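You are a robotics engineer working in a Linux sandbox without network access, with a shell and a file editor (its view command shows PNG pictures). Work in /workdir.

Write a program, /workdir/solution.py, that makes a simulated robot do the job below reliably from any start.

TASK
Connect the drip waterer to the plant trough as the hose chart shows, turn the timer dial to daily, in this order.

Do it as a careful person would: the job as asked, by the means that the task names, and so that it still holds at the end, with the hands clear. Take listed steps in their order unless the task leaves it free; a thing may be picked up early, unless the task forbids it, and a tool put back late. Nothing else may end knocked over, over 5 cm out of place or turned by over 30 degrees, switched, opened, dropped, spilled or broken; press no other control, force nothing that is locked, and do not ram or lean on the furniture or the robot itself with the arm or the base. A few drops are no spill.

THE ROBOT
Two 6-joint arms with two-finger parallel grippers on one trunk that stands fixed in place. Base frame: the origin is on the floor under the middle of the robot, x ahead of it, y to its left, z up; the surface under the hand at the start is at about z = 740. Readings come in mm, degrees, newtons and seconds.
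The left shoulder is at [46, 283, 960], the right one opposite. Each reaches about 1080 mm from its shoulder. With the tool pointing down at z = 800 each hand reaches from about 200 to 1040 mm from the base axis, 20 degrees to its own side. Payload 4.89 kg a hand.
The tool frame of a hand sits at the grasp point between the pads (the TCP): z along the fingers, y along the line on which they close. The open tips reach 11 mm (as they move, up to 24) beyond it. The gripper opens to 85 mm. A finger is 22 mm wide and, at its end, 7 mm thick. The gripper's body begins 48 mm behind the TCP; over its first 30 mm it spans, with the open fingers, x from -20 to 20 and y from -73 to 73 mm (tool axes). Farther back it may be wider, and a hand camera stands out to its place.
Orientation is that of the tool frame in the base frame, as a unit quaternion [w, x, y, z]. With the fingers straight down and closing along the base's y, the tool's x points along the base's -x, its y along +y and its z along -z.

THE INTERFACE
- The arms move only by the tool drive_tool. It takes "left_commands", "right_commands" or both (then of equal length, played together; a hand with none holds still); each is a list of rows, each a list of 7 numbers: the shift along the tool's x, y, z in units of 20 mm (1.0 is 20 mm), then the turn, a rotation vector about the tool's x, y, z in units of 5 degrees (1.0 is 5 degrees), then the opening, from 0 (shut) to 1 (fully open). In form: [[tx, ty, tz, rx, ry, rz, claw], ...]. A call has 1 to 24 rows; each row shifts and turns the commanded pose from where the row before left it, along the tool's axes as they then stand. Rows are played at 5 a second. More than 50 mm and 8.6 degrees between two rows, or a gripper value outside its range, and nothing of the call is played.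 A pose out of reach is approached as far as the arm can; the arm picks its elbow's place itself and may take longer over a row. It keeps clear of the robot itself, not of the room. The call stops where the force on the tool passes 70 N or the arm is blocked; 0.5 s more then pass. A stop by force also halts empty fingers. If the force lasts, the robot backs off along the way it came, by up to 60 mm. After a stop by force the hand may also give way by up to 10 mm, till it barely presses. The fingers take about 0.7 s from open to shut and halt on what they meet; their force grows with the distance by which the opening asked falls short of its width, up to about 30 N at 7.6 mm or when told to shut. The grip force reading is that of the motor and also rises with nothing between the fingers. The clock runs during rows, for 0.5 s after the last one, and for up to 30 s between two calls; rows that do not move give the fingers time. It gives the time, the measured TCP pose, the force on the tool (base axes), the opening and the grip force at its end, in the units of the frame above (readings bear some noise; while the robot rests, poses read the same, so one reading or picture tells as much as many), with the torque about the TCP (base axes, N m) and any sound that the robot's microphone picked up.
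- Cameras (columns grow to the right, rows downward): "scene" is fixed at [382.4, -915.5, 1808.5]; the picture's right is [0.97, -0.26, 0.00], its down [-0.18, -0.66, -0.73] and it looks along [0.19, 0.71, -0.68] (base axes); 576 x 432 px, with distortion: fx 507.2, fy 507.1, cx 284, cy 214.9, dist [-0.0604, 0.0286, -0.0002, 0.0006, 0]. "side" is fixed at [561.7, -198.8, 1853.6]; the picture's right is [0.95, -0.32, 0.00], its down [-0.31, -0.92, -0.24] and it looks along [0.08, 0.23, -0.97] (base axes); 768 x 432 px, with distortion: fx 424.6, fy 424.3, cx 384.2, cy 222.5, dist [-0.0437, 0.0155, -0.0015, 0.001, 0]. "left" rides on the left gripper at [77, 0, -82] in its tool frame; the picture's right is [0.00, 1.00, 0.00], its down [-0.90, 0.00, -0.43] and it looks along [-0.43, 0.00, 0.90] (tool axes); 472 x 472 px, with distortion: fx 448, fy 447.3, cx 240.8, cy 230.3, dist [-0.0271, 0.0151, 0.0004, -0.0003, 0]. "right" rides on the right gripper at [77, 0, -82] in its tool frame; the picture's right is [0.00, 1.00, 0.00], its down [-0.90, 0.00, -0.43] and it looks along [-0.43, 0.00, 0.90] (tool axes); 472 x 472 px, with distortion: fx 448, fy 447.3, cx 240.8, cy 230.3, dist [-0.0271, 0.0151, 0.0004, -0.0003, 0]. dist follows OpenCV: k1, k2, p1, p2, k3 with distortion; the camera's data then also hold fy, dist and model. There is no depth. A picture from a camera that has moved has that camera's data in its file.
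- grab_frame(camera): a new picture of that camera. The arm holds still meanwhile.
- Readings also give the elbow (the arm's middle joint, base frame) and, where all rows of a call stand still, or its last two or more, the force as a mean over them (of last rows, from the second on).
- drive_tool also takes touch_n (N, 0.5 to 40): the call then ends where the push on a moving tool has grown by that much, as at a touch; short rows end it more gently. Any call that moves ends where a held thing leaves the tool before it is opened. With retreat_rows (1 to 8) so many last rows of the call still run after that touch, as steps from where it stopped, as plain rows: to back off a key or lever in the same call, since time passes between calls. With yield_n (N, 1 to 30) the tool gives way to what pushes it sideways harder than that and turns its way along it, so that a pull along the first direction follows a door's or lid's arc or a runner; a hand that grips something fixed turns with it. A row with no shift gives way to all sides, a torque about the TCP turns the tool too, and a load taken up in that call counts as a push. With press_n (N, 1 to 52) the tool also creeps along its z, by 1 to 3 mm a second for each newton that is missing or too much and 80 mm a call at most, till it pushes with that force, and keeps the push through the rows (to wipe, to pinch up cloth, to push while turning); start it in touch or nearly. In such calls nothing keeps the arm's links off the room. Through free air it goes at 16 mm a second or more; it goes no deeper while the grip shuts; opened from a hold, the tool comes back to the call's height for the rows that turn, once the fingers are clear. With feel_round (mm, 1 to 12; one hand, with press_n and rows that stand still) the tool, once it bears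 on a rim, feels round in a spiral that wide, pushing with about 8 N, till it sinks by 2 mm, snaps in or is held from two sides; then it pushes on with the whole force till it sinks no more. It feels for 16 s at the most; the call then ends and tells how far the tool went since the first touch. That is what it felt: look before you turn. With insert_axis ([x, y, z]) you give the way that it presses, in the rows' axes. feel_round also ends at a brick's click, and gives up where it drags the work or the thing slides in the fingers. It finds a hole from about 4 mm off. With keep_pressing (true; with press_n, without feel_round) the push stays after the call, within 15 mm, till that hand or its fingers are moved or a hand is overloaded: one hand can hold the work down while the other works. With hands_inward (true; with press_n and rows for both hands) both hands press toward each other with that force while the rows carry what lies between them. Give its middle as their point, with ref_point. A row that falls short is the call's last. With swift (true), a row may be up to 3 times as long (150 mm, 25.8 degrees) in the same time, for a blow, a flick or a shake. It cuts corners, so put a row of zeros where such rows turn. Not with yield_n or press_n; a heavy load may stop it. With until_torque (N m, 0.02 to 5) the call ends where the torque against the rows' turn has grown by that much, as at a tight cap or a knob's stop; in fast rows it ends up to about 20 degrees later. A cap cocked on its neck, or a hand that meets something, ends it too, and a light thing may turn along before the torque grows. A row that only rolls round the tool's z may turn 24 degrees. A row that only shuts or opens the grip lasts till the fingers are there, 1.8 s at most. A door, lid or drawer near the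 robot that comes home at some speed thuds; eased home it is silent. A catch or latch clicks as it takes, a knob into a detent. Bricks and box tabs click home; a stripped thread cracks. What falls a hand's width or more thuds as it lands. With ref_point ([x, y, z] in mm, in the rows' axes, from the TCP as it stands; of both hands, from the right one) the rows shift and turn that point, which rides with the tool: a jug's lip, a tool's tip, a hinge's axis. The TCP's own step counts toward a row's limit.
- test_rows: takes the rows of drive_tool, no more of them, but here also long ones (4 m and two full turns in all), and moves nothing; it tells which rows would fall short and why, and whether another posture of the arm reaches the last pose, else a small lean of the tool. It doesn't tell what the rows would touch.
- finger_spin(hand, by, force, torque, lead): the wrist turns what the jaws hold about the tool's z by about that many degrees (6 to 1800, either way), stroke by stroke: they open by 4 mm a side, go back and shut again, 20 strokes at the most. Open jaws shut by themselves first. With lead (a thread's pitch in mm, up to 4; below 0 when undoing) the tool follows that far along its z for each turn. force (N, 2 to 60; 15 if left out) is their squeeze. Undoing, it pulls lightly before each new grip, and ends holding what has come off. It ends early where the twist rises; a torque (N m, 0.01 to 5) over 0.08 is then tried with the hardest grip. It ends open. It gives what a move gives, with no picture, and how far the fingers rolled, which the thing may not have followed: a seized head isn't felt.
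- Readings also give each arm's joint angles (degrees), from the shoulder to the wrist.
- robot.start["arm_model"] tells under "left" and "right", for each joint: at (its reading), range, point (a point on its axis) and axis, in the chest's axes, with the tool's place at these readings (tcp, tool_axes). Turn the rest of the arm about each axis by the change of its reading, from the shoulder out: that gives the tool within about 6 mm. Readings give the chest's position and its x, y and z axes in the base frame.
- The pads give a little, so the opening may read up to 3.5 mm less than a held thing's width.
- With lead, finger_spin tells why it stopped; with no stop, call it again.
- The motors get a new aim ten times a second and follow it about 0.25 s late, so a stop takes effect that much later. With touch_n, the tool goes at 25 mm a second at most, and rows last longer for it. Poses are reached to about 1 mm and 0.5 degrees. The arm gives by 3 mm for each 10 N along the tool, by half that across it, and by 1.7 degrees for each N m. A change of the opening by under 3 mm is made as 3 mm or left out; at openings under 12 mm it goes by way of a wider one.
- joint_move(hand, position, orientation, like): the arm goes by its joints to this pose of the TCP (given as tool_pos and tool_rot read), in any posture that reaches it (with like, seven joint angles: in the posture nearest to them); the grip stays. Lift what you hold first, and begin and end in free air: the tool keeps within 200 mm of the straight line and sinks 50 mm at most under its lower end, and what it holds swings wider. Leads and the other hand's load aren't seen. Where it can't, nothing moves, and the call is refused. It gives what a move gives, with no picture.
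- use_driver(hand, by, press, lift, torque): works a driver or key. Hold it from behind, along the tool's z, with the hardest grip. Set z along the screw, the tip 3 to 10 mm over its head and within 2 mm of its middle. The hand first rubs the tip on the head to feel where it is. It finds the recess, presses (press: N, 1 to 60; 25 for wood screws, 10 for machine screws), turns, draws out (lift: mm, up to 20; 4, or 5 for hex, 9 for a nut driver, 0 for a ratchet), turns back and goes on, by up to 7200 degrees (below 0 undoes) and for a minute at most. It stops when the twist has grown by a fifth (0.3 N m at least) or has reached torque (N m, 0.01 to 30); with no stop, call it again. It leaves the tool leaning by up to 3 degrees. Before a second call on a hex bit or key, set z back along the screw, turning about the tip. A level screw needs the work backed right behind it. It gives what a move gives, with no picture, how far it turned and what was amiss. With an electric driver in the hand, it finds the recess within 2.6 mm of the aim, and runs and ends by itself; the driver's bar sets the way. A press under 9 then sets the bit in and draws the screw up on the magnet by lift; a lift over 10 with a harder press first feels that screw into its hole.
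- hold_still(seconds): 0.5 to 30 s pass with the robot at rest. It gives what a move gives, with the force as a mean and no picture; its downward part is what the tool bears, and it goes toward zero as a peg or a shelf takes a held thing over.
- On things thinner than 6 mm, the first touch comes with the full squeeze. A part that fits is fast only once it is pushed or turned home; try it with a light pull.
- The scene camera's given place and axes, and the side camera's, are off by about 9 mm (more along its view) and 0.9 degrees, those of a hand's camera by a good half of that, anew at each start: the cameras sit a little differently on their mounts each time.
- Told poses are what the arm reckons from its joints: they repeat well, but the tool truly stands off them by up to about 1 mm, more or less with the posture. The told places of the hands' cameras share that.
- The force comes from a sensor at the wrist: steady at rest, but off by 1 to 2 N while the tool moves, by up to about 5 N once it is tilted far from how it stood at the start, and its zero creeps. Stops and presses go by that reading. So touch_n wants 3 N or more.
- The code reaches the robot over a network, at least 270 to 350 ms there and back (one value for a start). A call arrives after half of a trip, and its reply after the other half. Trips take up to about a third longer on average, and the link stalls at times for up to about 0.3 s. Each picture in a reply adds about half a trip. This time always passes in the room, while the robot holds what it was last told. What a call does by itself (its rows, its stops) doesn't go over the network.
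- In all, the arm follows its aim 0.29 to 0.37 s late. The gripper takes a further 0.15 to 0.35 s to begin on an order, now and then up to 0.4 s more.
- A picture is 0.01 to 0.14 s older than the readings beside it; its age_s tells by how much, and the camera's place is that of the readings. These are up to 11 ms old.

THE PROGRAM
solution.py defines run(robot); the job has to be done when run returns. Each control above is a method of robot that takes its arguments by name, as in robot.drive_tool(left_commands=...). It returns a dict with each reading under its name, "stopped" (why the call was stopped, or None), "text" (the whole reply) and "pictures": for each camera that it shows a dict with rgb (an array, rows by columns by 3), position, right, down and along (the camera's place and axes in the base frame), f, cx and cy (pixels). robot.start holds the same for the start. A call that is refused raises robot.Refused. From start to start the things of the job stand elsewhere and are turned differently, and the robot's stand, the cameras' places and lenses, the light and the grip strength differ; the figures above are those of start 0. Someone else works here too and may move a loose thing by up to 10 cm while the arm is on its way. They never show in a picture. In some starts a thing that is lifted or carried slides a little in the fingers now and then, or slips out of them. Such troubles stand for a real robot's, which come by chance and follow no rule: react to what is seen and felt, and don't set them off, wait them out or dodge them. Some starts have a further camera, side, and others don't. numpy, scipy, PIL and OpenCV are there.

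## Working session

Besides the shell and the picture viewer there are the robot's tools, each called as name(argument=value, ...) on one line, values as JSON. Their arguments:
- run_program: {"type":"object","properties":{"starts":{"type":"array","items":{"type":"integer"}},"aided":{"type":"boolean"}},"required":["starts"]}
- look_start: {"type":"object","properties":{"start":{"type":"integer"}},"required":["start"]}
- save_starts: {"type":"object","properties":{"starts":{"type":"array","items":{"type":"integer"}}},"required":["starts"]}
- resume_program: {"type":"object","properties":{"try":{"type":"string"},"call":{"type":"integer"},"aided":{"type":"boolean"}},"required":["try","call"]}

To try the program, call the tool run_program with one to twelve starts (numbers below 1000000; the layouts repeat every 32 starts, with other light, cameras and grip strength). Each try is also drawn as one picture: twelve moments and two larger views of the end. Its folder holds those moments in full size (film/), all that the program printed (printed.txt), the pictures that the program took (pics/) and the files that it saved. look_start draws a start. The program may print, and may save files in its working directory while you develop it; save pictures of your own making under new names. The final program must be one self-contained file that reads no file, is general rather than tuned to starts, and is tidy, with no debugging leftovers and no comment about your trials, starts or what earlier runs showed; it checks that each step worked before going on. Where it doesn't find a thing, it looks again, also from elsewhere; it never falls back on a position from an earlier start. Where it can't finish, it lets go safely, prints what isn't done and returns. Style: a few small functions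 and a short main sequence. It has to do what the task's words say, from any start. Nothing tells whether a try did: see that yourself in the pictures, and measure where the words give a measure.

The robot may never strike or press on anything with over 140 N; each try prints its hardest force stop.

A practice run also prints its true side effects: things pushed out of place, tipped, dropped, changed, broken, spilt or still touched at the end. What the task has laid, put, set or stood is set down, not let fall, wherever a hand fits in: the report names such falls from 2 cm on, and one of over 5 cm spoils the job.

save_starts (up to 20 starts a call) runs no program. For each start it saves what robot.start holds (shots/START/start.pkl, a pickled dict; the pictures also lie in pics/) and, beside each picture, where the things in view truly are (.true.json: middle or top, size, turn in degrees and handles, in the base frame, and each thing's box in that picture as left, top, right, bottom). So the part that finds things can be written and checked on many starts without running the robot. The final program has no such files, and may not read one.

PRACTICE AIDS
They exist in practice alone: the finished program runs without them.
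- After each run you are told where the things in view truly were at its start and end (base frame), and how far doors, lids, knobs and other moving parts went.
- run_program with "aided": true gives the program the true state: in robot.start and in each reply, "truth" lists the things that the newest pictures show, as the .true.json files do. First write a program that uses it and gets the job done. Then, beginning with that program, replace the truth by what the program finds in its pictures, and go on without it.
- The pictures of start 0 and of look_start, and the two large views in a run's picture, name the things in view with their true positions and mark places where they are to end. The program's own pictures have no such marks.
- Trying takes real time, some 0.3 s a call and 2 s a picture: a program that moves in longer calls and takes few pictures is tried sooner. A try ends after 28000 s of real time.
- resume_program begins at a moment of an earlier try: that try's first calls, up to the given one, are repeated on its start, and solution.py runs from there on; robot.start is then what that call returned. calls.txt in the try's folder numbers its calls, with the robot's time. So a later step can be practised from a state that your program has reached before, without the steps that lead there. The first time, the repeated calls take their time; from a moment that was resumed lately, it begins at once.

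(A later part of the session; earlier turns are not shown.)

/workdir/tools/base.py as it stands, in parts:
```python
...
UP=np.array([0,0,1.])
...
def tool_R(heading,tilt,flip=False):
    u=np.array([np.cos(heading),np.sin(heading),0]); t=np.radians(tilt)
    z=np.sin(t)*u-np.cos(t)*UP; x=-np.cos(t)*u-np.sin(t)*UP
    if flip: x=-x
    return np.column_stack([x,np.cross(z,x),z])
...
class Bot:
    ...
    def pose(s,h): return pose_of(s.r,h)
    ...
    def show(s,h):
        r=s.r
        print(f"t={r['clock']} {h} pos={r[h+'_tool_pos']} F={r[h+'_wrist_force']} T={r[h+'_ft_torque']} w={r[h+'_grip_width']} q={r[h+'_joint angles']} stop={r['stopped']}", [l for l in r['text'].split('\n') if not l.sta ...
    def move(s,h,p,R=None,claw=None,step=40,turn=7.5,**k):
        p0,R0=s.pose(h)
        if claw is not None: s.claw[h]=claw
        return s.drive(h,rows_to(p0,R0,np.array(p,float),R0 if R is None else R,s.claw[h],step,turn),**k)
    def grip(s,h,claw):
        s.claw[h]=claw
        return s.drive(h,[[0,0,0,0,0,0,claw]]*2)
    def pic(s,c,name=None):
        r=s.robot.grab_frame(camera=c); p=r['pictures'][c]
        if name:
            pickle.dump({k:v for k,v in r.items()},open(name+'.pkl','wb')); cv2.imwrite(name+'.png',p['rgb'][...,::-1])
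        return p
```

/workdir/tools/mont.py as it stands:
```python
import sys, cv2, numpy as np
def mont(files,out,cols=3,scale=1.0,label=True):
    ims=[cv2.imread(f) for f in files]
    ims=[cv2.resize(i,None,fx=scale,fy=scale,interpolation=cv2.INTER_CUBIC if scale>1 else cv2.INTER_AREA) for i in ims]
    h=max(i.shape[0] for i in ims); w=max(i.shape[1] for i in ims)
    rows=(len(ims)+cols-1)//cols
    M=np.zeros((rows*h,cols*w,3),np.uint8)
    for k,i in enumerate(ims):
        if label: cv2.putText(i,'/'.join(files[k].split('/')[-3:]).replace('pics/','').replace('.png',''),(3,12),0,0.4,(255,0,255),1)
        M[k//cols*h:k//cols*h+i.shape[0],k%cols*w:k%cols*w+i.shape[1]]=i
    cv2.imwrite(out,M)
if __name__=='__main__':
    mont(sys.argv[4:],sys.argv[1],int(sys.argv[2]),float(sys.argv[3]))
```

```bash
cd /workdir; ls runs/003_start19 runs/003_start19/*/; cat runs/003_start19/printed.txt | cut -c1-420 | head -60; cat runs/003_start19/calls.txt | cut -c1-200 | head -20; python3 tools/mont.py view/a.png 4 1 runs/003_start19/{left,right}[0-6].png runs/003_start19/c[0-2].png
```

```text
runs/003_start19:
c0.pkl
c0.png
c1.pkl
c1.png
c2.pkl
c2.png
calls.txt
film
film.png
left0.pkl
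left0.png
left1.pkl
left1.png
left2.pkl
left2.png
left3.pkl
left3.png
left4.pkl
left4.png
left5.pkl
left5.png
left6.pkl
left6.png
lefts.pkl
lefts.png
leftt.pkl
leftt.png
pics
printed.txt
right0.pkl
right0.png
right1.pkl
right1.png
right2.pkl
right2.png
right3.pkl
right3.png
right4.pkl
right4.png
rights.pkl
rights.png
rightt.pkl
rightt.png
solution.py

runs/003_start19/film/:
00_0s.png
01_6s.png
02_7s.png
03_13s.png
04_20s.png
05_26s.png
06_26s.png
07_27s.png
08_34s.png
09_39s.png
10_44s.png
11_45s.png

runs/003_start19/pics/:
000_left.json
000_left.png
000_right.json
000_right.png
000_scene.json
000_scene.png
000_side.json
000_side.png
002_left.json
002_left.png
004_left.json
004_left.png
007_left.json
007_left.png
008_scene.json
008_scene.png
009_side.json
009_side.png
011_left.json
011_left.png
013_left.json
013_left.png
017_left.json
017_left.png
019_left.json
019_left.png
023_right.json
023_right.png
025_right.json
025_right.png
028_right.json
028_right.png
029_scene.json
029_scene.png
030_side.json
030_side.png
032_right.json
032_right.png
034_right.json
034_right.png
039_right.json
039_right.png
042_right.json
042_right.png
044_right.json
044_right.png
[{'name': 'yellow hose', 'centre': [424.0, 97.0, 744.0], 'corners': [[436.0, 362.0, 747.0], [425.0, -169.0, 750.0], [425.0, -169.0, 750.0], [436.0, 362.0, 747.0]], 'top_z': 750.0}, {'name': 'yellow connector', 'centre': [438.0, 385.0, 747.0], 'size': [15.0, 15.0, 49.0], 'yaw': -16.0, 'tilt': 90, 'foot_top_z': [740.0, 755.0]}, {'name': 'yellow connector', 'centre': [426.0, -191.0, 748.0], 'size': [15.0, 15.0, 49.0], '
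t=2.2 left pos=[517.8, 179.1, 960.4] F=[0.8, 1.9, 0.0] T=[-0.3, 0.09, -0.07] w=85.1 q=[15.2, 1.8, 0.0, 124.3, 145.6, 95.2, 13.5] stop=None ["left joints allow a turn about the tool's z of: [180.0, -160.0]"] []
t=4.2 left pos=[518.1, 179.7, 849.8] F=[1.1, 2.4, 0.1] T=[-0.37, 0.08, -0.15] w=85.1 q=[16.1, 18.1, 0.0, 136.1, 183.2, 97.2, 12.8] stop=None ["left joints allow a turn about the tool's z of: [180.0, -160.0]"] []
t=6.2 left pos=[568.3, 179.2, 809.4] F=[1.2, 2.1, -0.5] T=[-0.35, 0.07, -0.14] w=85.1 q=[14.4, 28.4, 0.0, 129.9, 187.7, 96.5, 11.9] stop=None ["left joints allow a turn about the tool's z of: [180.0, -160.0]"] []
t=8.9 left pos=[568.7, 224.4, 810.1] F=[1.3, 2.0, -0.7] T=[-0.34, 0.04, -0.13] w=85.1 q=[8.4, 27.0, 0.0, 133.4, 190.4, 93.4, 6.6] stop=None ["left joints allow a turn about the tool's z of: [180.0, -160.0]"] []
t=10.9 left pos=[567.3, 133.0, 809.6] F=[1.0, 2.8, -0.3] T=[-0.43, 0.05, -0.17] w=85.1 q=[20.4, 29.9, 0.0, 125.7, 184.0, 99.9, 16.9] stop=None ["left joints allow a turn about the tool's z of: [190.0, -150.0]"] []
t=13.3 left pos=[518.5, 181.2, 960.6] F=[0.1, -0.4, -0.8] T=[0.05, 0.01, 0.01] w=85.1 q=[12.4, 6.8, 0.0, 110.5, 117.4, 89.8, 11.8] stop=None ["left joints allow a turn about the tool's z of: [180.0, -160.0]"] []
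t=15.1 left pos=[665.6, 199.7, 948.0] F=[-0.4, -0.5, 0.2] T=[0.06, -0.05, 0.01] w=85.1 q=[7.9, 24.0, 0.0, 89.7, 113.3, 89.9, 6.8] stop=None ["left joints allow a turn about the tool's z of: [180.0, -160.0]"] []
t=17.0 left pos=[694.6, 200.1, 949.4] F=[-0.9, -2.0, -0.4] T=[0.29, -0.08, -0.08] w=85.1 q=[6.9, 37.7, 0.0, 64.9, 83.1, 88.0, 5.4] stop=None ["left joints allow a turn about the tool's z of: [180.0, -170.0]"] []
t=20.5 left pos=[450.1, 419.5, 1101.4] F=[0.8, -0.2, -0.2] T=[0.03, 0.11, 0.0] w=85.1 q=[-19.9, -17.1, 0.0, 110.4, 93.4, 90.0, -19.7] stop=None ["left joints allow a turn about the tool's z of: [150.0, -190.0]"] []
t=22.7 right pos=[488.8, -94.0, 960.3] F=[1.3, 0.2, 0.5] T=[0.01, 0.2, 0.02] w=85.1 q=[27.1, 5.6, 0.0, 119.7, 143.2, 99.3, 26.7] stop=None ["right joints allow a turn about the tool's z of: [140.0, -200.0]"] []
t=24.7 right pos=[488.7, -94.0, 849.9] F=[1.1, 0.2, 1.1] T=[0.01, 0.2, 0.01] w=85.1 q=[29.4, 20.6, 0.0, 130.4, 177.5, 104.4, 26.6] stop=None ["right joints allow a turn about the tool's z of: [140.0, -200.0]"] []
t=26.5 right pos=[538.7, -95.2, 809.6] F=[1.1, -0.2, 0.6] T=[0.06, 0.16, 0.04] w=85.1 q=[26.4, 29.7, 0.0, 125.1, 181.7, 103.3, 24.4] stop=None ["right joints allow a turn about the tool's z of: [150.0, -200.0]"] []
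t=29.3 right pos=[539.9, -50.0, 810.2] F=[1.1, -0.4, 0.2] T=[0.07, 0.13, 0.05] w=85.1 q=[31.0, 31.8, 0.0, 119.9, 177.5, 105.4, 28.7] stop=None ["right joints allow a turn about the tool's z of: [140.0, -200.0]"] []
t=31.2 right pos=[539.1, -140.3, 810.4] F=[0.9, -0.1, 0.3] T=[0.03, 0.13, 0.03] w=85.1 q=[21.1, 27.9, 0.0, 129.8, 185.9, 100.8, 19.4] stop=None ["right joints allow a turn about the tool's z of: [150.0, -190.0]"] []
t=33.8 right pos=[487.5, -94.6, 959.9] F=[0.6, 0.0, -0.4] T=[0.01, 0.09, -0.01] w=85.1 q=[23.0, 9.5, 0.0, 107.4, 117.2, 90.3, 24.0] stop=None ["right joints allow a turn about the tool's z of: [150.0, -190.0]"] []
t=37.1 right pos=[566.0, -226.8, 945.9] F=[-0.2, 0.4, 0.1] T=[-0.08, -0.02, -0.01] w=85.1 q=[6.5, 11.1, 0.0, 107.7, 118.6, 89.9, 96.2] stop=None ["right joints allow a turn about the tool's z of: [70.0, -270.0]"] []
t=38.7 right pos=[567.0, -227.9, 857.4] F=[-0.3, -0.2, 0.2] T=[0.03, -0.03, 0.01] w=85.1 q=[6.4, 18.5, 0.0, 113.8, 132.4, 89.8, 96.3] stop=stopped in row 4 (right hand): the force on the tool passed its limit at 70 N (the readings are from after the stop); the commanded pose is now the measured one ["right joints allow a turn about the tool's z of: [70.0, -270.0]", 'stops so far: 1, the hardest at 70 N', 'stopped in 
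t=41.3 right pos=[577.4, -226.9, 839.4] F=[-0.7, 1.1, 6.8] T=[0.01, -0.14, 0.12] w=85.8 q=[-3.2, 19.4, 0.0, 121.9, 146.3, 68.9, 85.4] stop=stopped in row 4 (right hand): the force on the tool passed its limit at 88 N (the readings are from after the stop); the commanded pose is now the measured one ["right joints allow a turn about the tool's z of: [90.0, -260.0]", 'stops so far: 2, the hardest at 88 N', 'stopped in 
t=43.8 right pos=[578.0, -236.7, 836.1] F=[-3.6, -2.2, 3.6] T=[0.24, -0.2, -0.05] w=85.8 q=[-3.3, 20.0, 0.0, 119.1, 140.3, 71.0, 56.5] stop=stopped in row 7 (right hand): the force on the tool passed its limit at 70 N (the readings are from after the stop); the commanded pose is now the measured one ["right joints allow a turn about the tool's z of: [120.0, -230.0]", 'stops so far: 3, the hardest at 88 N', 'stopped i
clock: 43.8
left_tool_pos: [450.0, 419.8, 1101.4]
left_tool_rot: [-0.002, -0.002, 1.0, 0.002]
left_wrist_force: [-0.2, 0.0, -0.4]
left_ft_torque: [-0.01, -0.03, 0.0]
left_grip_width: 85.1
left_grip_force: 0.0
left_joint angles: [-19.8, -17.0, 0.0, 110.3, 93.2, 90.2, -19.6]
left_elbow: [-54.1, 371.0, 1366.1]
right_tool_pos: [578.0, -236.7, 836.1]
right_tool_rot: [-0.065, 0.49, 0.856, 0.152]
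right_wrist_force: [-3.6, -2.2, 3.6]
right_ft_torque: [0.24, -0.2, -0.05]
right_grip_width: 85.8
right_grip_force: 0.1
right_joint angles: [-3.3, 20.0, 0.0, 119.1, 140.3, 71.0, 56.5]
right_elbow: [206.0, -421.0, 1358.8]
right joints allow a turn about the tool's z of: [120.0, -230.0]
chest position: [-0.1, 0.2, 960.1]
chest axes: [[1.0, 0.0002, 0.0001], [-0.0002, 1.0, 0.0], [-0.0001, 0.0, 1.0]]
stops so far: 3, the hardest at 88 N
stopped in row 7 (right hand): the force on the tool passed its limit at 70 N (the readings are from after the stop); the commanded pose is now the measured one
{'stopped': None, 'text': 'right hand would fall short: row 2, 3 (row 2: joint 3 at its end (1 is at the shoulder); short by 26.0 mm and 0.0 degrees; no clear posture reaches the last pose from here; it does with the tool turned by [6.0, -28.0, -9.0] degrees about the base axes)', 'right hand would fall short': 'row 2, 3 (row 2: joint 3 at its end (1 is at the shoulder); short by 26.0 mm and 0.0 degrees; no clear pos
1 2.2 s drive_tool
2 2.5 s grab_frame
3 4.2 s drive_tool
4 4.5 s grab_frame
5 6.2 s drive_tool
6 6.4 s grab_frame
7 6.9 s grab_frame
8 7.4 s grab_frame
9 8.9 s drive_tool
10 9.3 s grab_frame
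11 10.9 s drive_tool
12 11.2 s grab_frame
13 13.3 s drive_tool
14 15.1 s drive_tool
15 15.4 s grab_frame
16 17.0 s drive_tool
17 17.4 s grab_frame
18 20.5 s drive_tool
19 22.7 s drive_tool
20 23.0 s grab_frame
```

View /workdir/runs/003_start19/film.png

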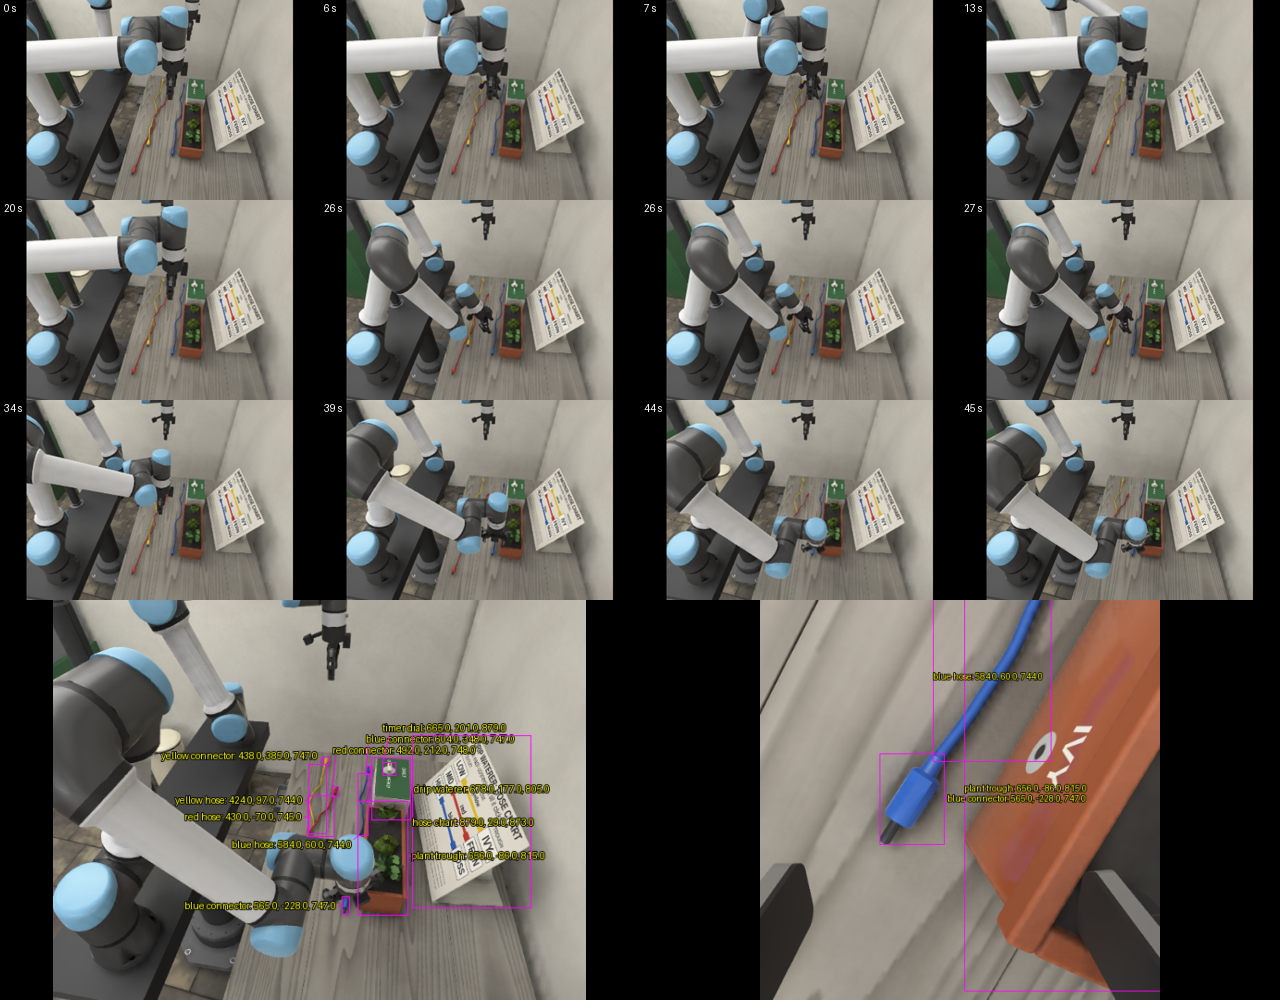

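View /workdir/view/a.png

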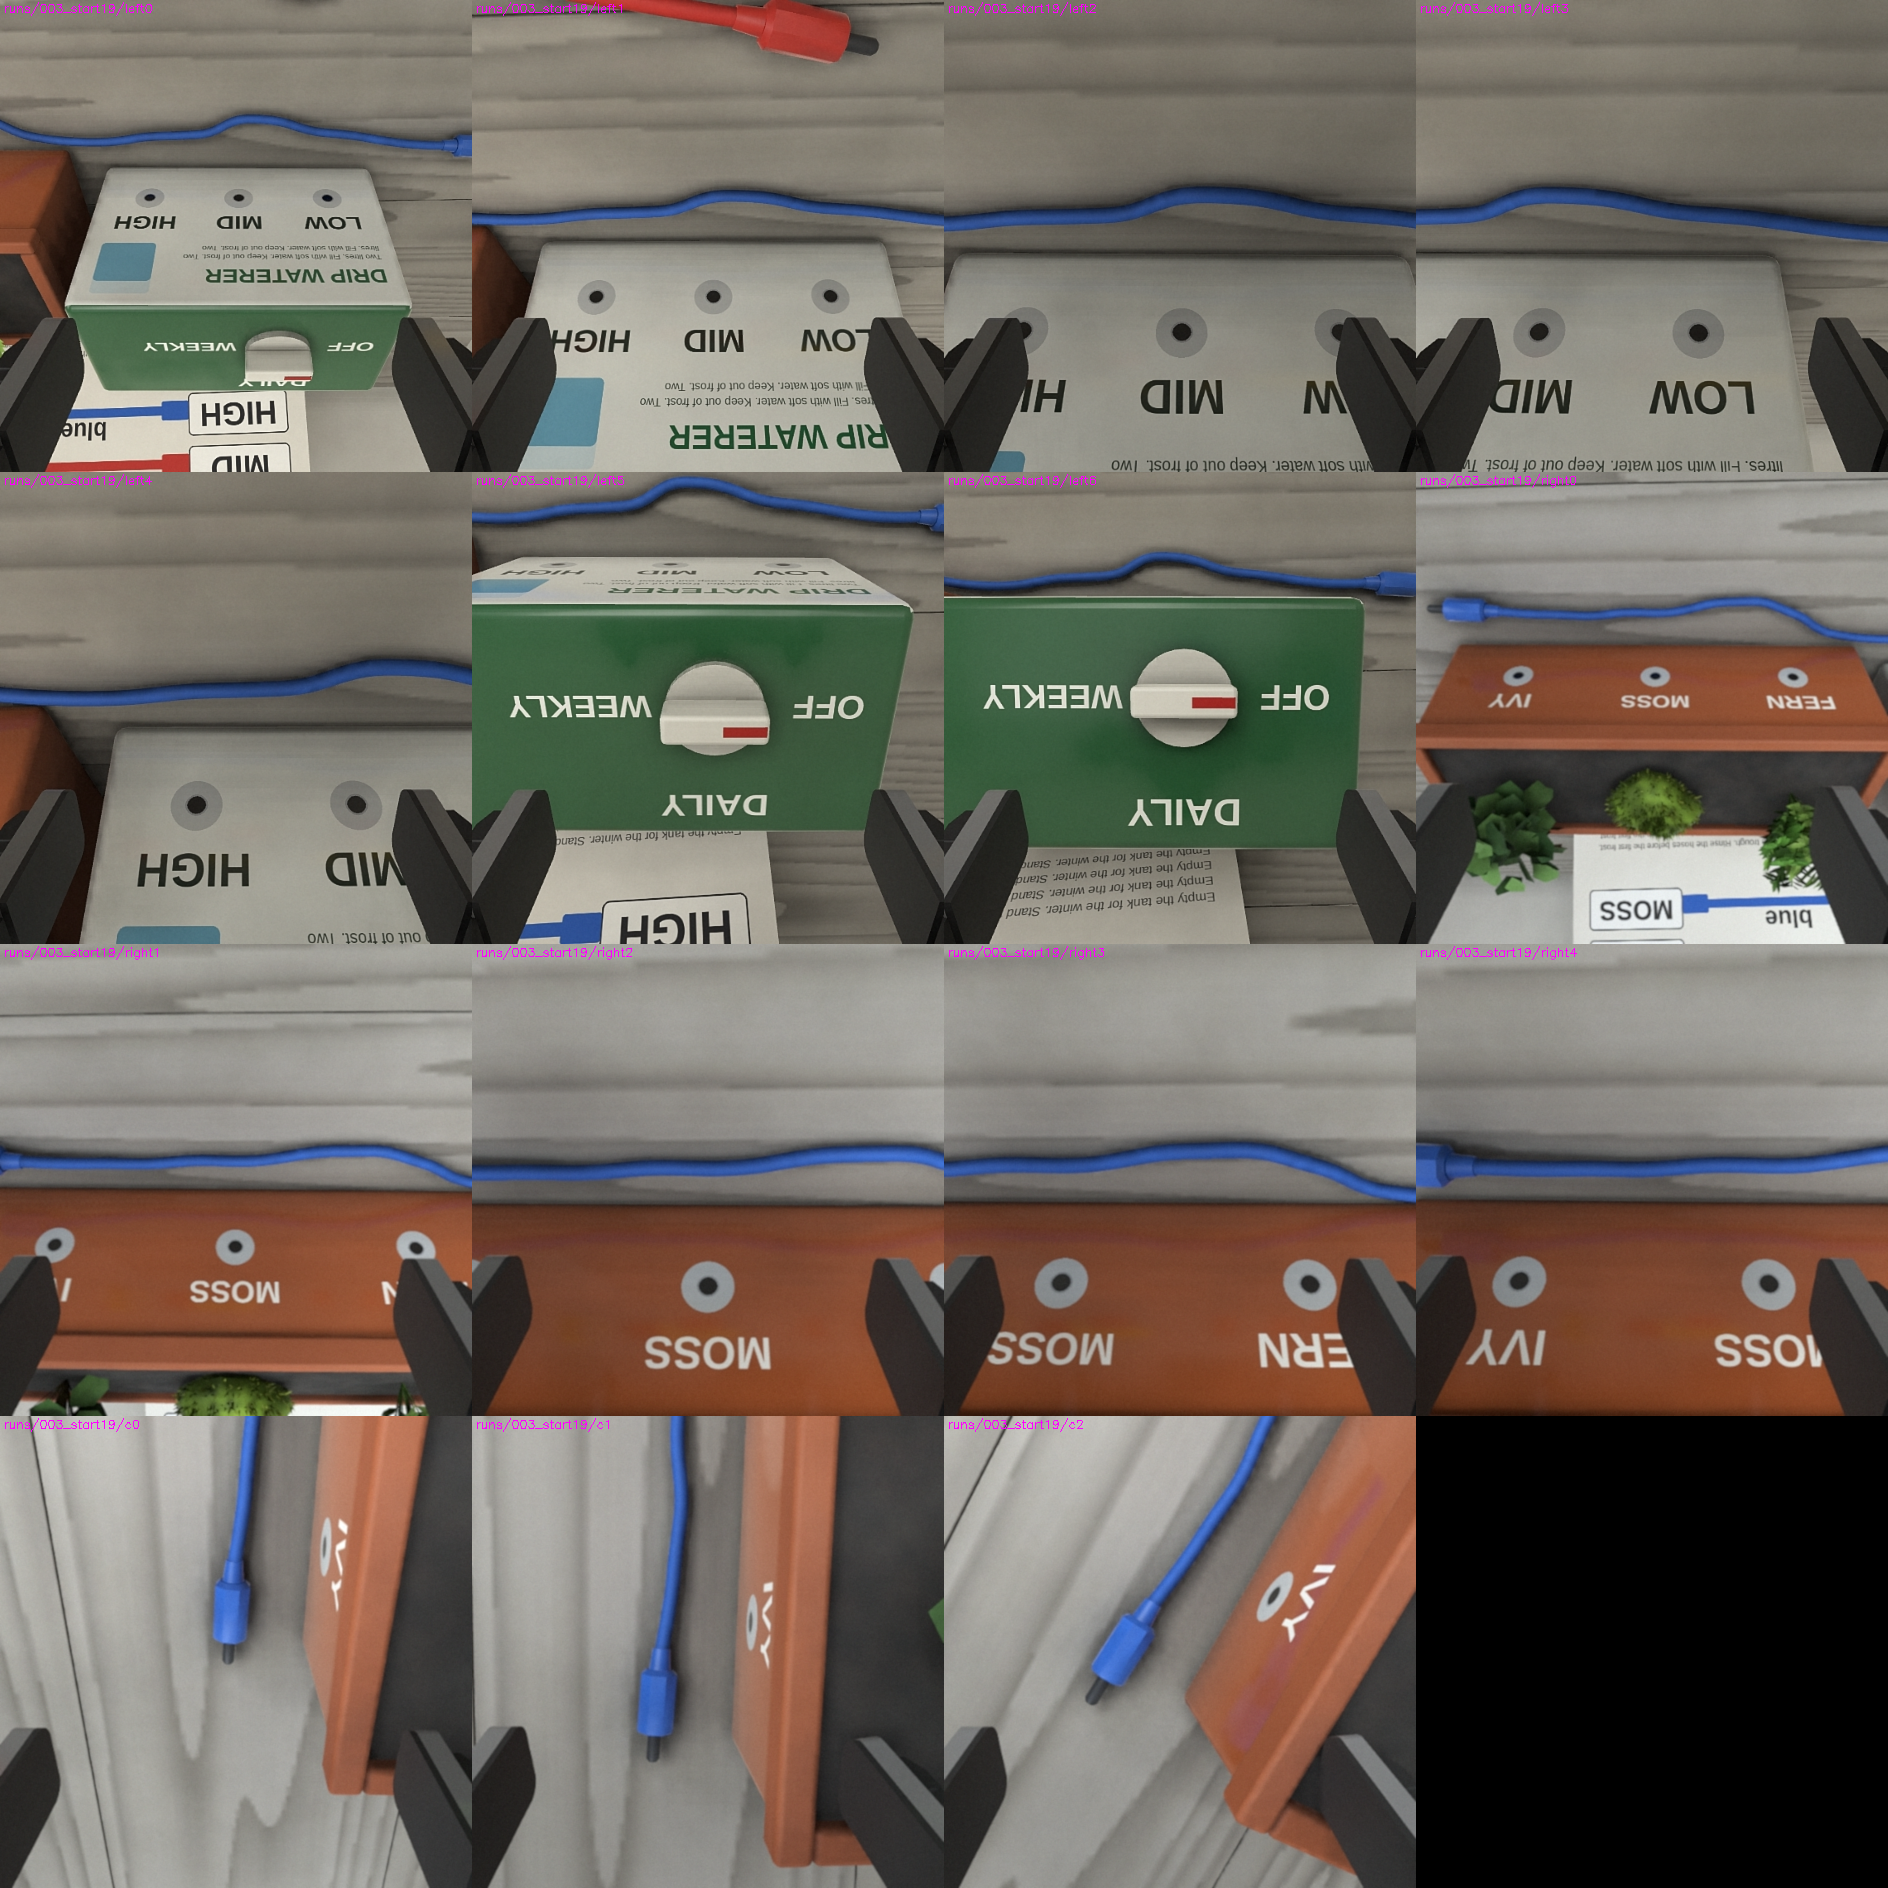

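```bash
cd /workdir; cat > tools/cam.py <<'E'
import numpy as np, cv2, pickle, json
def unit(v): return np.asarray(v,float)/np.linalg.norm(v)
class Cam:
    def __init__(s,p):
        s.rgb=p['rgb']; s.pos=np.array(p['position'],float)
        s.R=np.array([p['right'],p['down'],p['along']],float)
        s.K=np.array([[p['f'],0,p['cx']],[0,p.get('fy',p['f']),p['cy']],[0,0,1.]]); s.dist=np.array(p.get('dist',np.zeros(5)),float)
    def rays(s,px):
        n=cv2.undistortPoints(np.asarray(px,float).reshape(-1,1,2),s.K,s.dist).reshape(-1,2)
        d=np.c_[n,np.ones(len(n))]@s.R
        return d/np.linalg.norm(d,axis=1,keepdims=True)
    def hit(s,px,p0,n):
        d=s.rays(px); t=((np.asarray(p0)-s.pos)@n)/(d@n)
        return s.pos+d*t[:,None]
    def proj(s,P):
        P=np.asarray(P,float); c=(P-s.pos)@s.R.T
        x,y=c[...,0]/c[...,2],c[...,1]/c[...,2]; r2=x*x+y*y; k1,k2,p1,p2,k3=s.dist
        g=1+k1*r2+k2*r2*r2+k3*r2**3
        return np.stack([s.K[0,0]*(x*g+2*p1*x*y+p2*(r2+2*x*x))+s.K[0,2],s.K[1,1]*(y*g+p1*(r2+2*y*y)+2*p2*x*y)+s.K[1,2]],-1)
def load(f,c=None):
    r=pickle.load(open(f,'rb')); c=c or list(r['pictures'])[0]
    return Cam(r['pictures'][c]),r
def loadpic(f):
    p=json.load(open(f.replace('.png','.json'))); p['rgb']=cv2.imread(f)[...,::-1].copy()
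    return Cam(p)
def tri(cams,pxs):
    A=np.zeros((3,3));b=np.zeros(3)
    for c,p in zip(cams,pxs):
        d=c.rays([p])[0]; M=np.eye(3)-np.outer(d,d); A+=M;b+=M@c.pos
    X=np.linalg.solve(A,b)
    return X,[np.round(c.proj(X)-p,1) for c,p in zip(cams,pxs)]
def ortho(c,o,ex,ey,w,h,res):
    gx,gy=np.meshgrid((np.arange(int(w/res))+.5)*res-w/2,(np.arange(int(h/res))+.5)*res-h/2)
    m=c.proj(np.asarray(o)+gx[...,None]*ex+gy[...,None]*ey).astype(np.float32)
    return cv2.remap(c.rgb,m[...,0],m[...,1],cv2.INTER_CUBIC)
E
python3 - <<'E'
import sys; sys.path.insert(0,'tools')
from cam import *
D='runs/003_start19/'
def cen(c,p,r=14):
    g=c.rgb.astype(float).max(2); x,y=p
    w=g[y-r:y+r+1,x-r:x+r+1]; lo=w.min(); hi=np.percentile(w,70); m=np.clip((hi*.7+lo*.3-w)/(hi-lo),0,.4)
    n,l=cv2.connectedComponents((m>0).astype(np.uint8)); m=m*(l==l[r,r])
    ys,xs=np.mgrid[-r:r+1,-r:r+1]
    return np.array([x+(xs*m).sum()/m.sum(),y+(ys*m).sum()/m.sum()])
L=[load(D+f'left{i}.pkl')[0] for i in range(7)]; Rr=[load(D+f'right{i}.pkl')[0] for i in range(5)]
obs={'HIGH':[(L[0],(150,197)),(L[1],(124,296)),(L[4],(196,333))],'MID':[(L[0],(239,197)),(L[1],(241,296)),(L[2],(238,332)),(L[3],(123,332)),(L[4],(356,332))],'LOW':[(L[0],(327,198)),(L[1],(358,296)),(L[3],(282,333))],
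'IVY':[(Rr[0],(102,203)),(Rr[1],(54,300)),(Rr[4],(103,337))],'MOSS':[(Rr[0],(239,204)),(Rr[1],(235,303)),(Rr[2],(236,342)),(Rr[3],(117,338)),(Rr[4],(352,339))],'FERN':[(Rr[0],(377,205)),(Rr[1],(415,304)),(Rr[3],(365,340))]}
for k,o in obs.items():
    X,e=tri([c for c,p in o],[cen(c,p,8 if c in(L[0],Rr[0]) else 14) for c,p in o]); print(k,X.round(1),e)
for c in L[:3]:
    pass
r=load(D+'left2.pkl')[1]; print(r['left_tool_pos'],r['left_tool_rot'],r['pictures']['left']|{'rgb':0})
ims=[]
ims.append(ortho(L[0],[623,178,805],np.array([-.017,-1,0]),np.array([0,0,-1]),220,150,.25))
ims.append(ortho(L[6],[678,177,870],np.array([-.017,-1,0]),np.array([-1,.017,0]),220,150,.25))
a=np.hstack(ims)
b=ortho(Rr[0],[602,-96,805],np.array([-.017,-1,0]),np.array([0,0,-1]),330,150,.25)
c=ortho(load(D+'c1.pkl')[0],[565,-228,747],np.array([0,-1,0]),np.array([-1,0,0]),88,120,.2)
cv2.imwrite('view/a.png',np.vstack([a,np.hstack([b,c])])[...,::-1])
E
```

```text
HIGH [621.  115.5 778.3] [array([0.8, 0.1]), array([-1. ,  0.1]), array([-0.2, -0.1])]
MID [623.8 176.9 777.4] [array([1.1, 1. ]), array([-0.2,  0.1]), array([-0.4, -0.6]), array([-2.4, -1. ]), array([ 1.1, -0.2])]
LOW [623.8 238.1 777.9] [array([1. , 0.2]), array([0.1, 0.2]), array([-1.9, -0.7])]
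IVY [ 596.6 -193.3  777.4] [array([-1. , -0.1]), array([0.2, 0.1]), array([ 1.5, -0.1])]
MOSS [597.7 -97.8 778.4] [array([-1.2, -0.5]), array([-0.1,  0.3]), array([ 0.8, -0.4]), array([1.5, 0.7]), array([0. , 0.2])]
FERN [600.6  -1.7 778.4] [array([-0.9,  0. ]), array([-0.1,  0.1]), array([1.6, 0.1])]Traceback (most recent call last):
  File "<stdin>", line 17, in <module>
KeyError: 'left_tool_pos'
```

View /workdir/view/a.png

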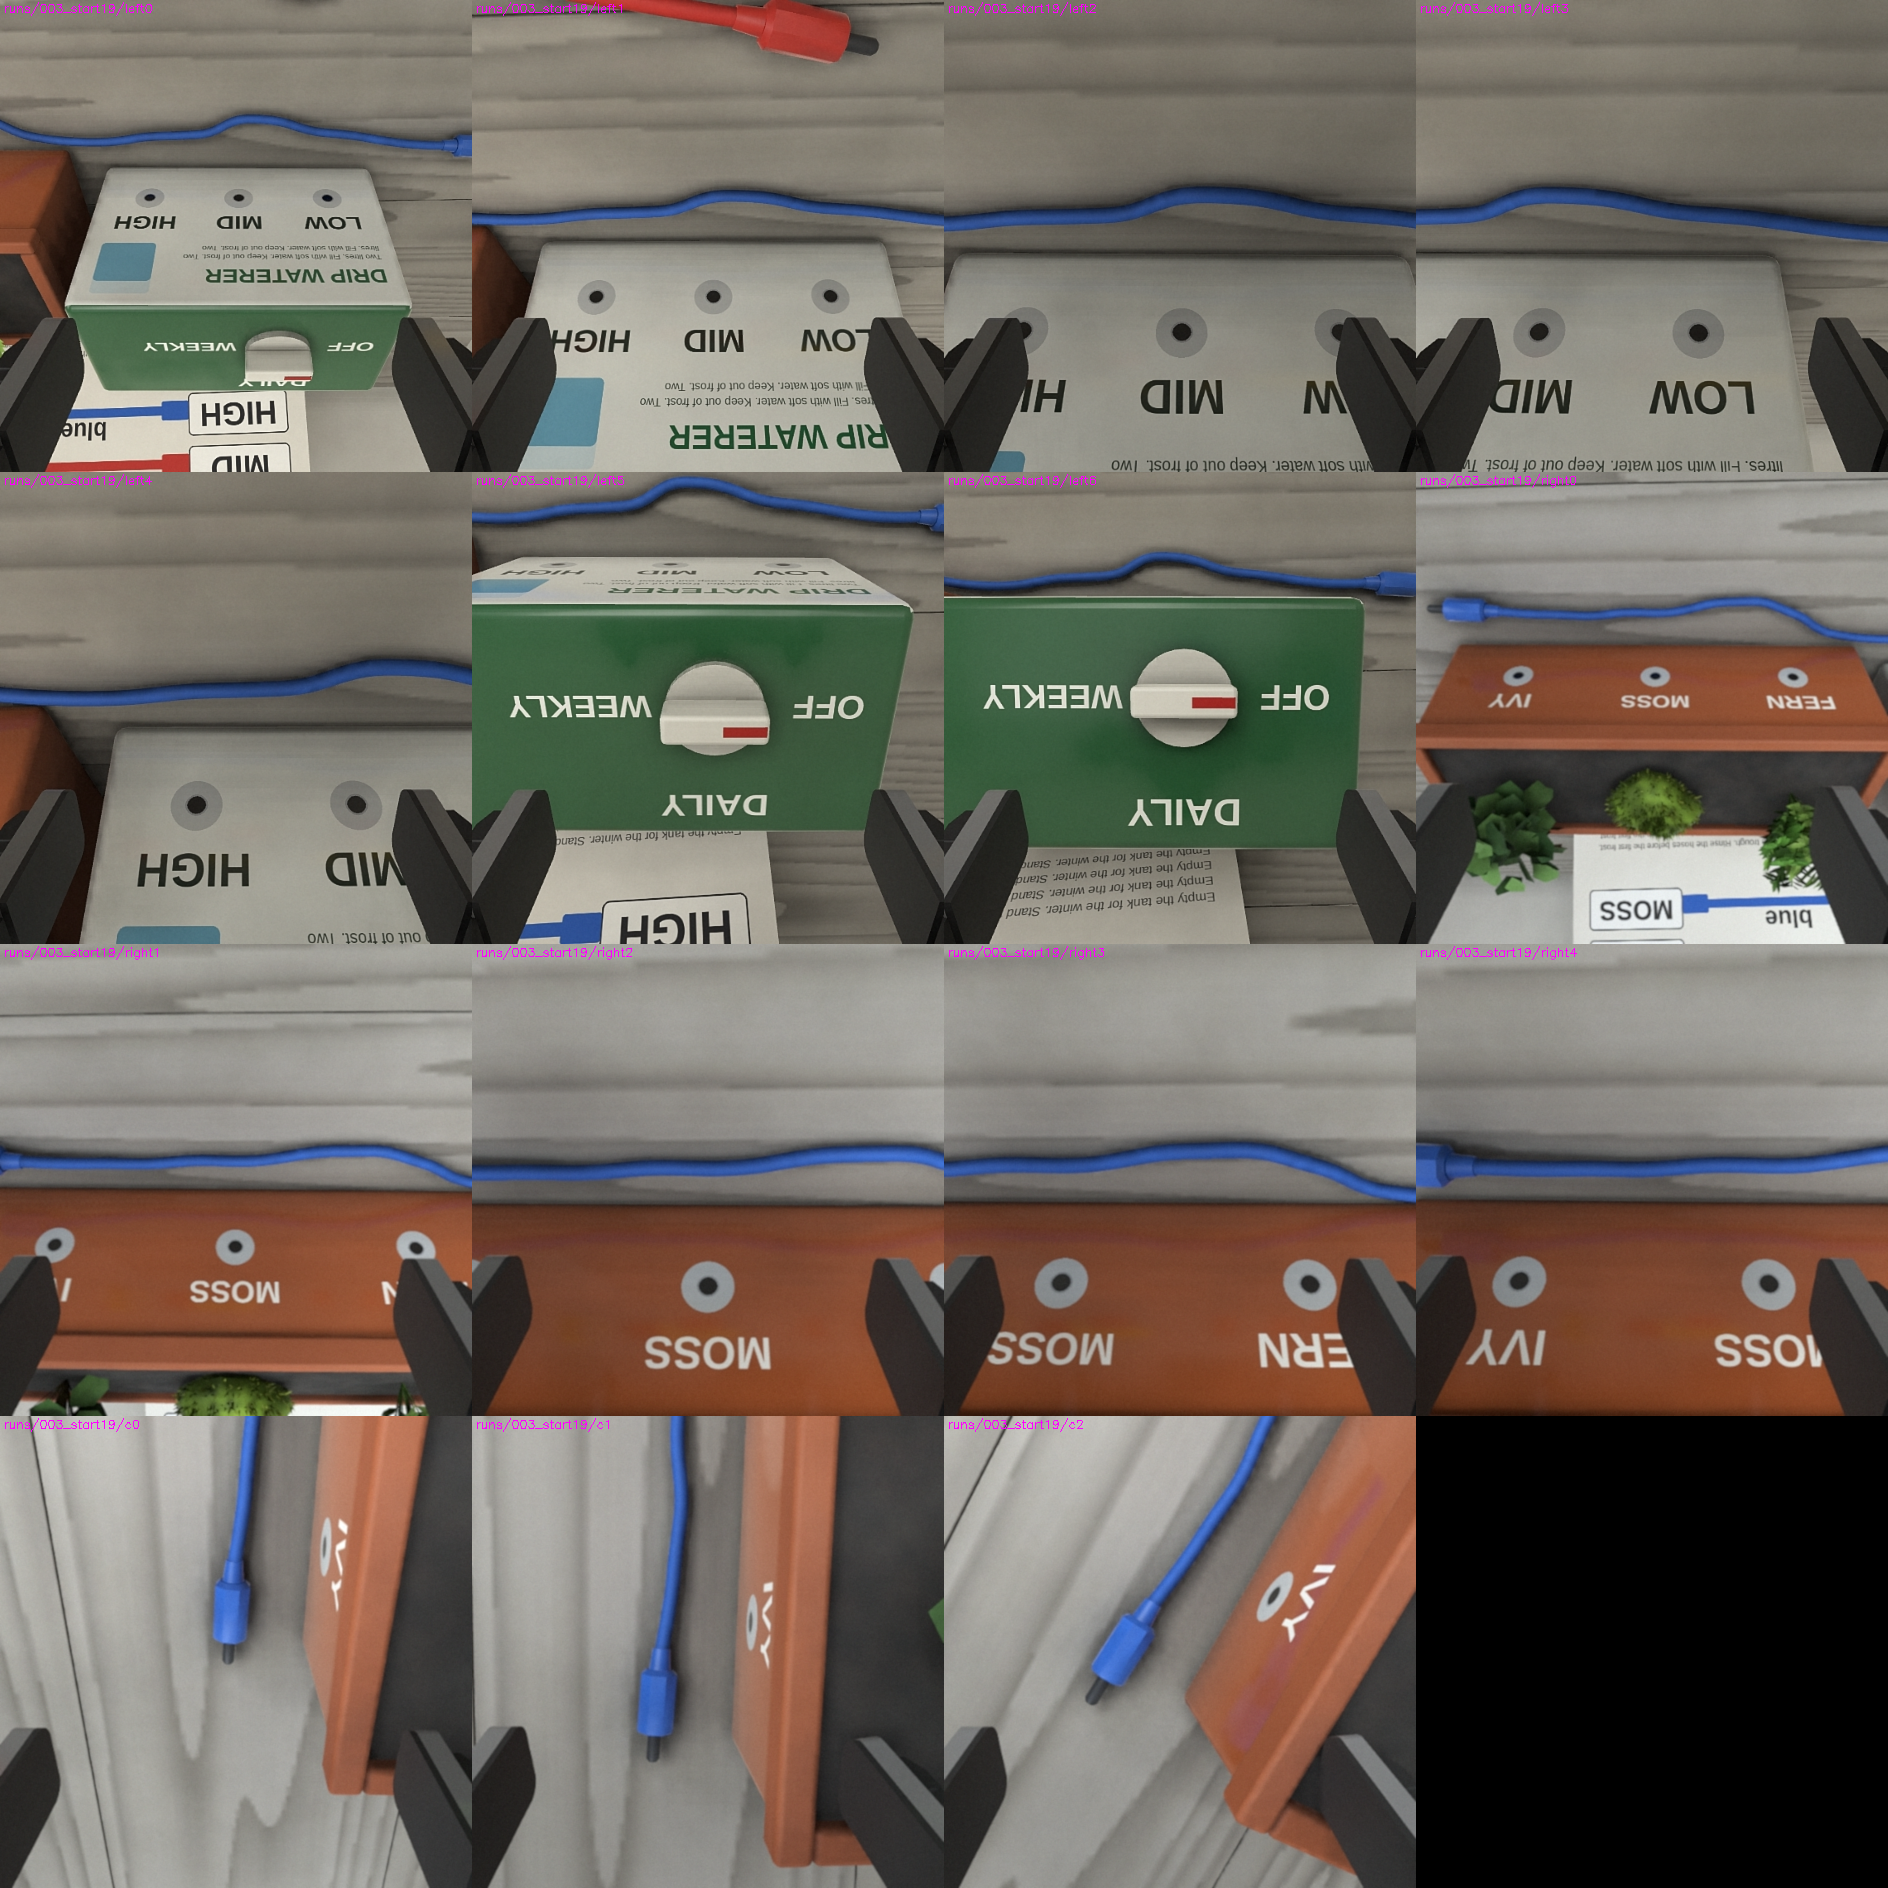

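```bash
cd /workdir; python3 - <<'E'
import sys; sys.path.insert(0,'tools')
from cam import *
D='runs/003_start19/'
L=[load(D+f'left{i}.pkl')[0] for i in range(7)]; Rr=[load(D+f'right{i}.pkl')[0] for i in range(5)]
r=load(D+'left2.pkl')[1]; print({k:v for k,v in r.items() if k not in('truth','pictures')},r['pictures']['left']|{'rgb':0})
ims=[]
ims.append(ortho(L[0],[623,178,805],np.array([-.017,-1,0]),np.array([0,0,-1]),220,150,1/3))
ims.append(ortho(L[6],[678,177,870],np.array([-.017,-1,0]),np.array([-1,.017,0]),220,150,1/3))
a=np.hstack(ims)
b=ortho(Rr[0],[598,-97,805],np.array([-.017,-1,0]),np.array([0,0,-1]),330,150,1/3)
c=ortho(load(D+'c1.pkl')[0],[565,-228,747],np.array([-1,0,0]),np.array([0,1,0]),55,75,1/6)
cv2.imwrite('view/a.png',np.vstack([a,np.hstack([b,c])])[...,::-1])
E
```

```text
{'stopped': None, 'text': 'taken', 'taken': ''} {'position': array([461.1, 181.4, 842.3]), 'right': array([ 0.0162,  0.9999, -0.0069]), 'down': array([ 0.5656, -0.0034,  0.8247]), 'along': array([ 0.8246, -0.0172, -0.5655]), 'f': 448.0, 'cx': 240.8, 'cy': 230.3, 'fy': 447.3, 'dist': array([-0.0271,  0.0151,  0.0004, -0.0003,  0.    ]), 'model': 'radial', 'age_s': 0.017, 'rgb': 0}
```

View /workdir/view/a.png

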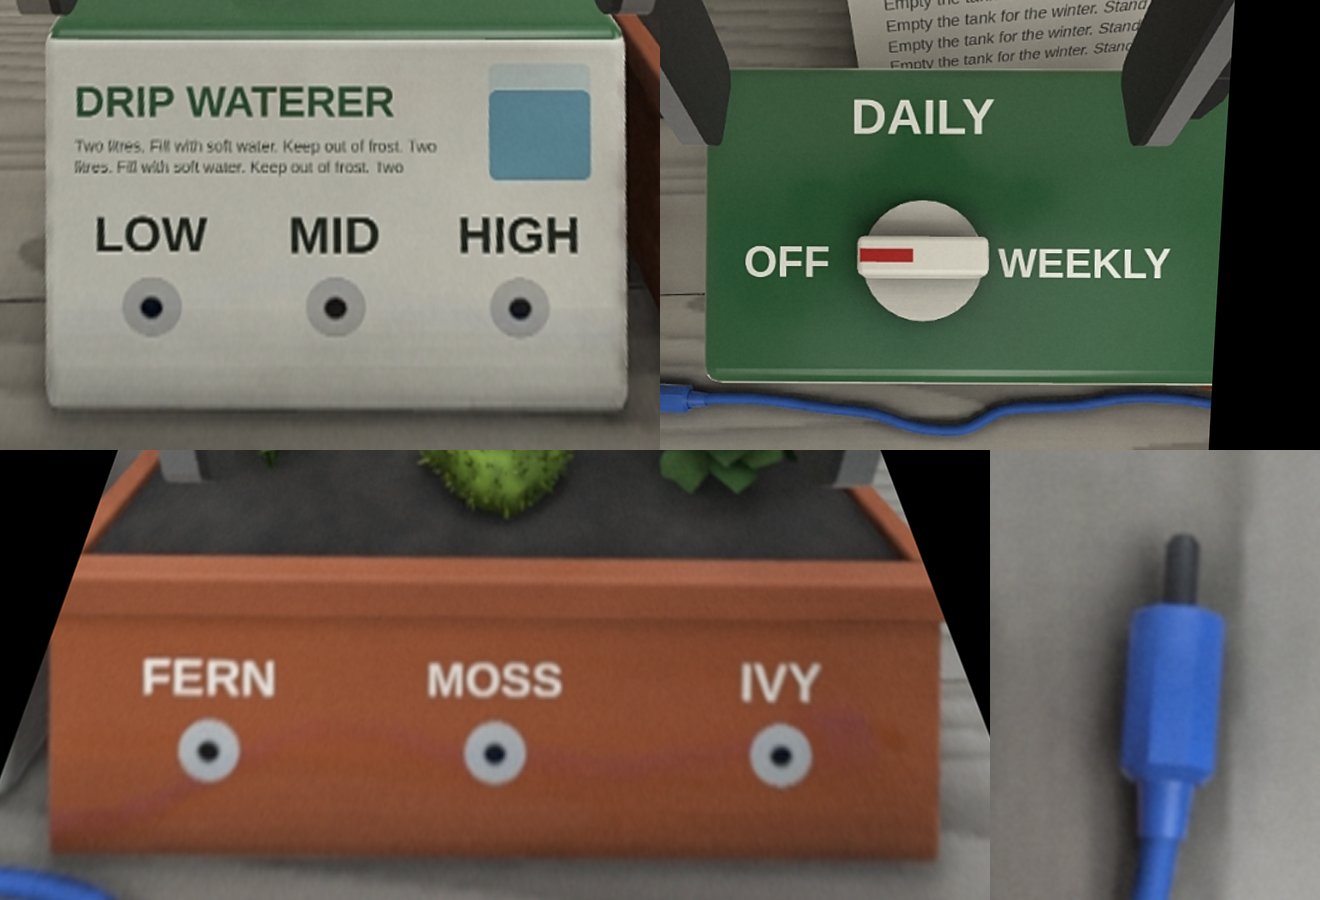

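```bash
cd /workdir; sed -i "s/if not l.startswith(('left_','right_','clock','chest'))\], list(r.get('pictures',{})))/if not l.startswith(('left_','right_','clock','chest','left j','right j'))])/" tools/base.py
cat tools/base.py > solution.py; cat >> solution.py <<'E'
def run(robot):
    b=Bot(robot)
    # gripper seen from the side
    b.move('left',[480,200,950],tool_R(0,0),claw=30/85)
    b.move('right',[480,-120,1030],tool_R(np.pi/2,64.5)); b.pic('right','g0')
    b.move('left',[480,200,950],tool_R(np.pi/2,0)); b.pic('right','g1')
    b.grip('left',15/85); b.pic('right','g2')
    b.move('right',[450,-450,1150],tool_R(0,0))
    h='left'
    c=np.array([548,254,747.5]); d=unit([548-550,254-232,0]); hd=np.radians(90-2); d=np.array([np.cos(hd),np.sin(hd),0])
    R=tool_R(hd,15); tip=c-2*d; tip[2]=744.2
    g=tip-24*R[:,2]
    b.move(h,g+UP*60,R,claw=32/85); b.pic(h,'p0')
    b.move(h,g+UP*8,R); b.pic(h,'p1')
    b.move(h,g-UP*6,R,touch_n=5,step=2)
    p,_=b.pose(h); print('touch',p,g)
    b.move(h,g,R); b.pic(h,'p2')
    b.grip(h,0); b.pic(h,'p3'); print(b.r['text'])
    g,_=b.pose(h)
    b.move(h,g+UP*40,R); b.pic(h,'p4')
    hw=np.radians(-71+90); u=np.array([np.cos(hw),np.sin(hw),0]); v=np.cross(UP,u)
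    port=np.array([735,145,778.])-55*u+0*v
    R2=tool_R(hw,15)
    nose=R.T@(c+24.5*d-g)
    b.move(h,port-u*60-R2@nose+UP*10,R2,step=20,turn=5); b.pic(h,'p5')
    b.move(h,port-u*15-R2@nose,R2,step=20); b.pic(h,'p6')
    b.move(h,port-u*3-R2@nose,R2,step=20); b.pic(h,'p7')
    for s in (0,2,4,6,8,10,11,12,13,14,15):
        b.move(h,port+u*s-R2@nose,R2); print(s,(b.pose(h)[0]+R2@nose-port)@np.column_stack([u,v,UP]), np.array(b.r[h+'_wrist_force'])@np.column_stack([u,v,UP]))
        if s in(4,10,15): b.pic(h,f'q{s}')
        if np.linalg.norm(b.r[h+'_wrist_force'])>35: break
    b.move(h,port+u*10-R2@nose,R2); print((b.pose(h)[0]+R2@nose-port)@np.column_stack([u,v,UP]), np.array(b.r[h+'_wrist_force'])@np.column_stack([u,v,UP]))
    b.move(h,port+u*12-R2@nose,R2)
    b.grip(h,32/85); b.pic(h,'r0')
    b.move(h,b.pose(h)[0]-R2[:,2]*40); b.pic(h,'r1')
    b.move(h,b.pose(h)[0]-R2[:,2]*200,claw=1); b.pic(h,'r2'); b.pic('scene','r3')
E
```

```text
(no output)
```

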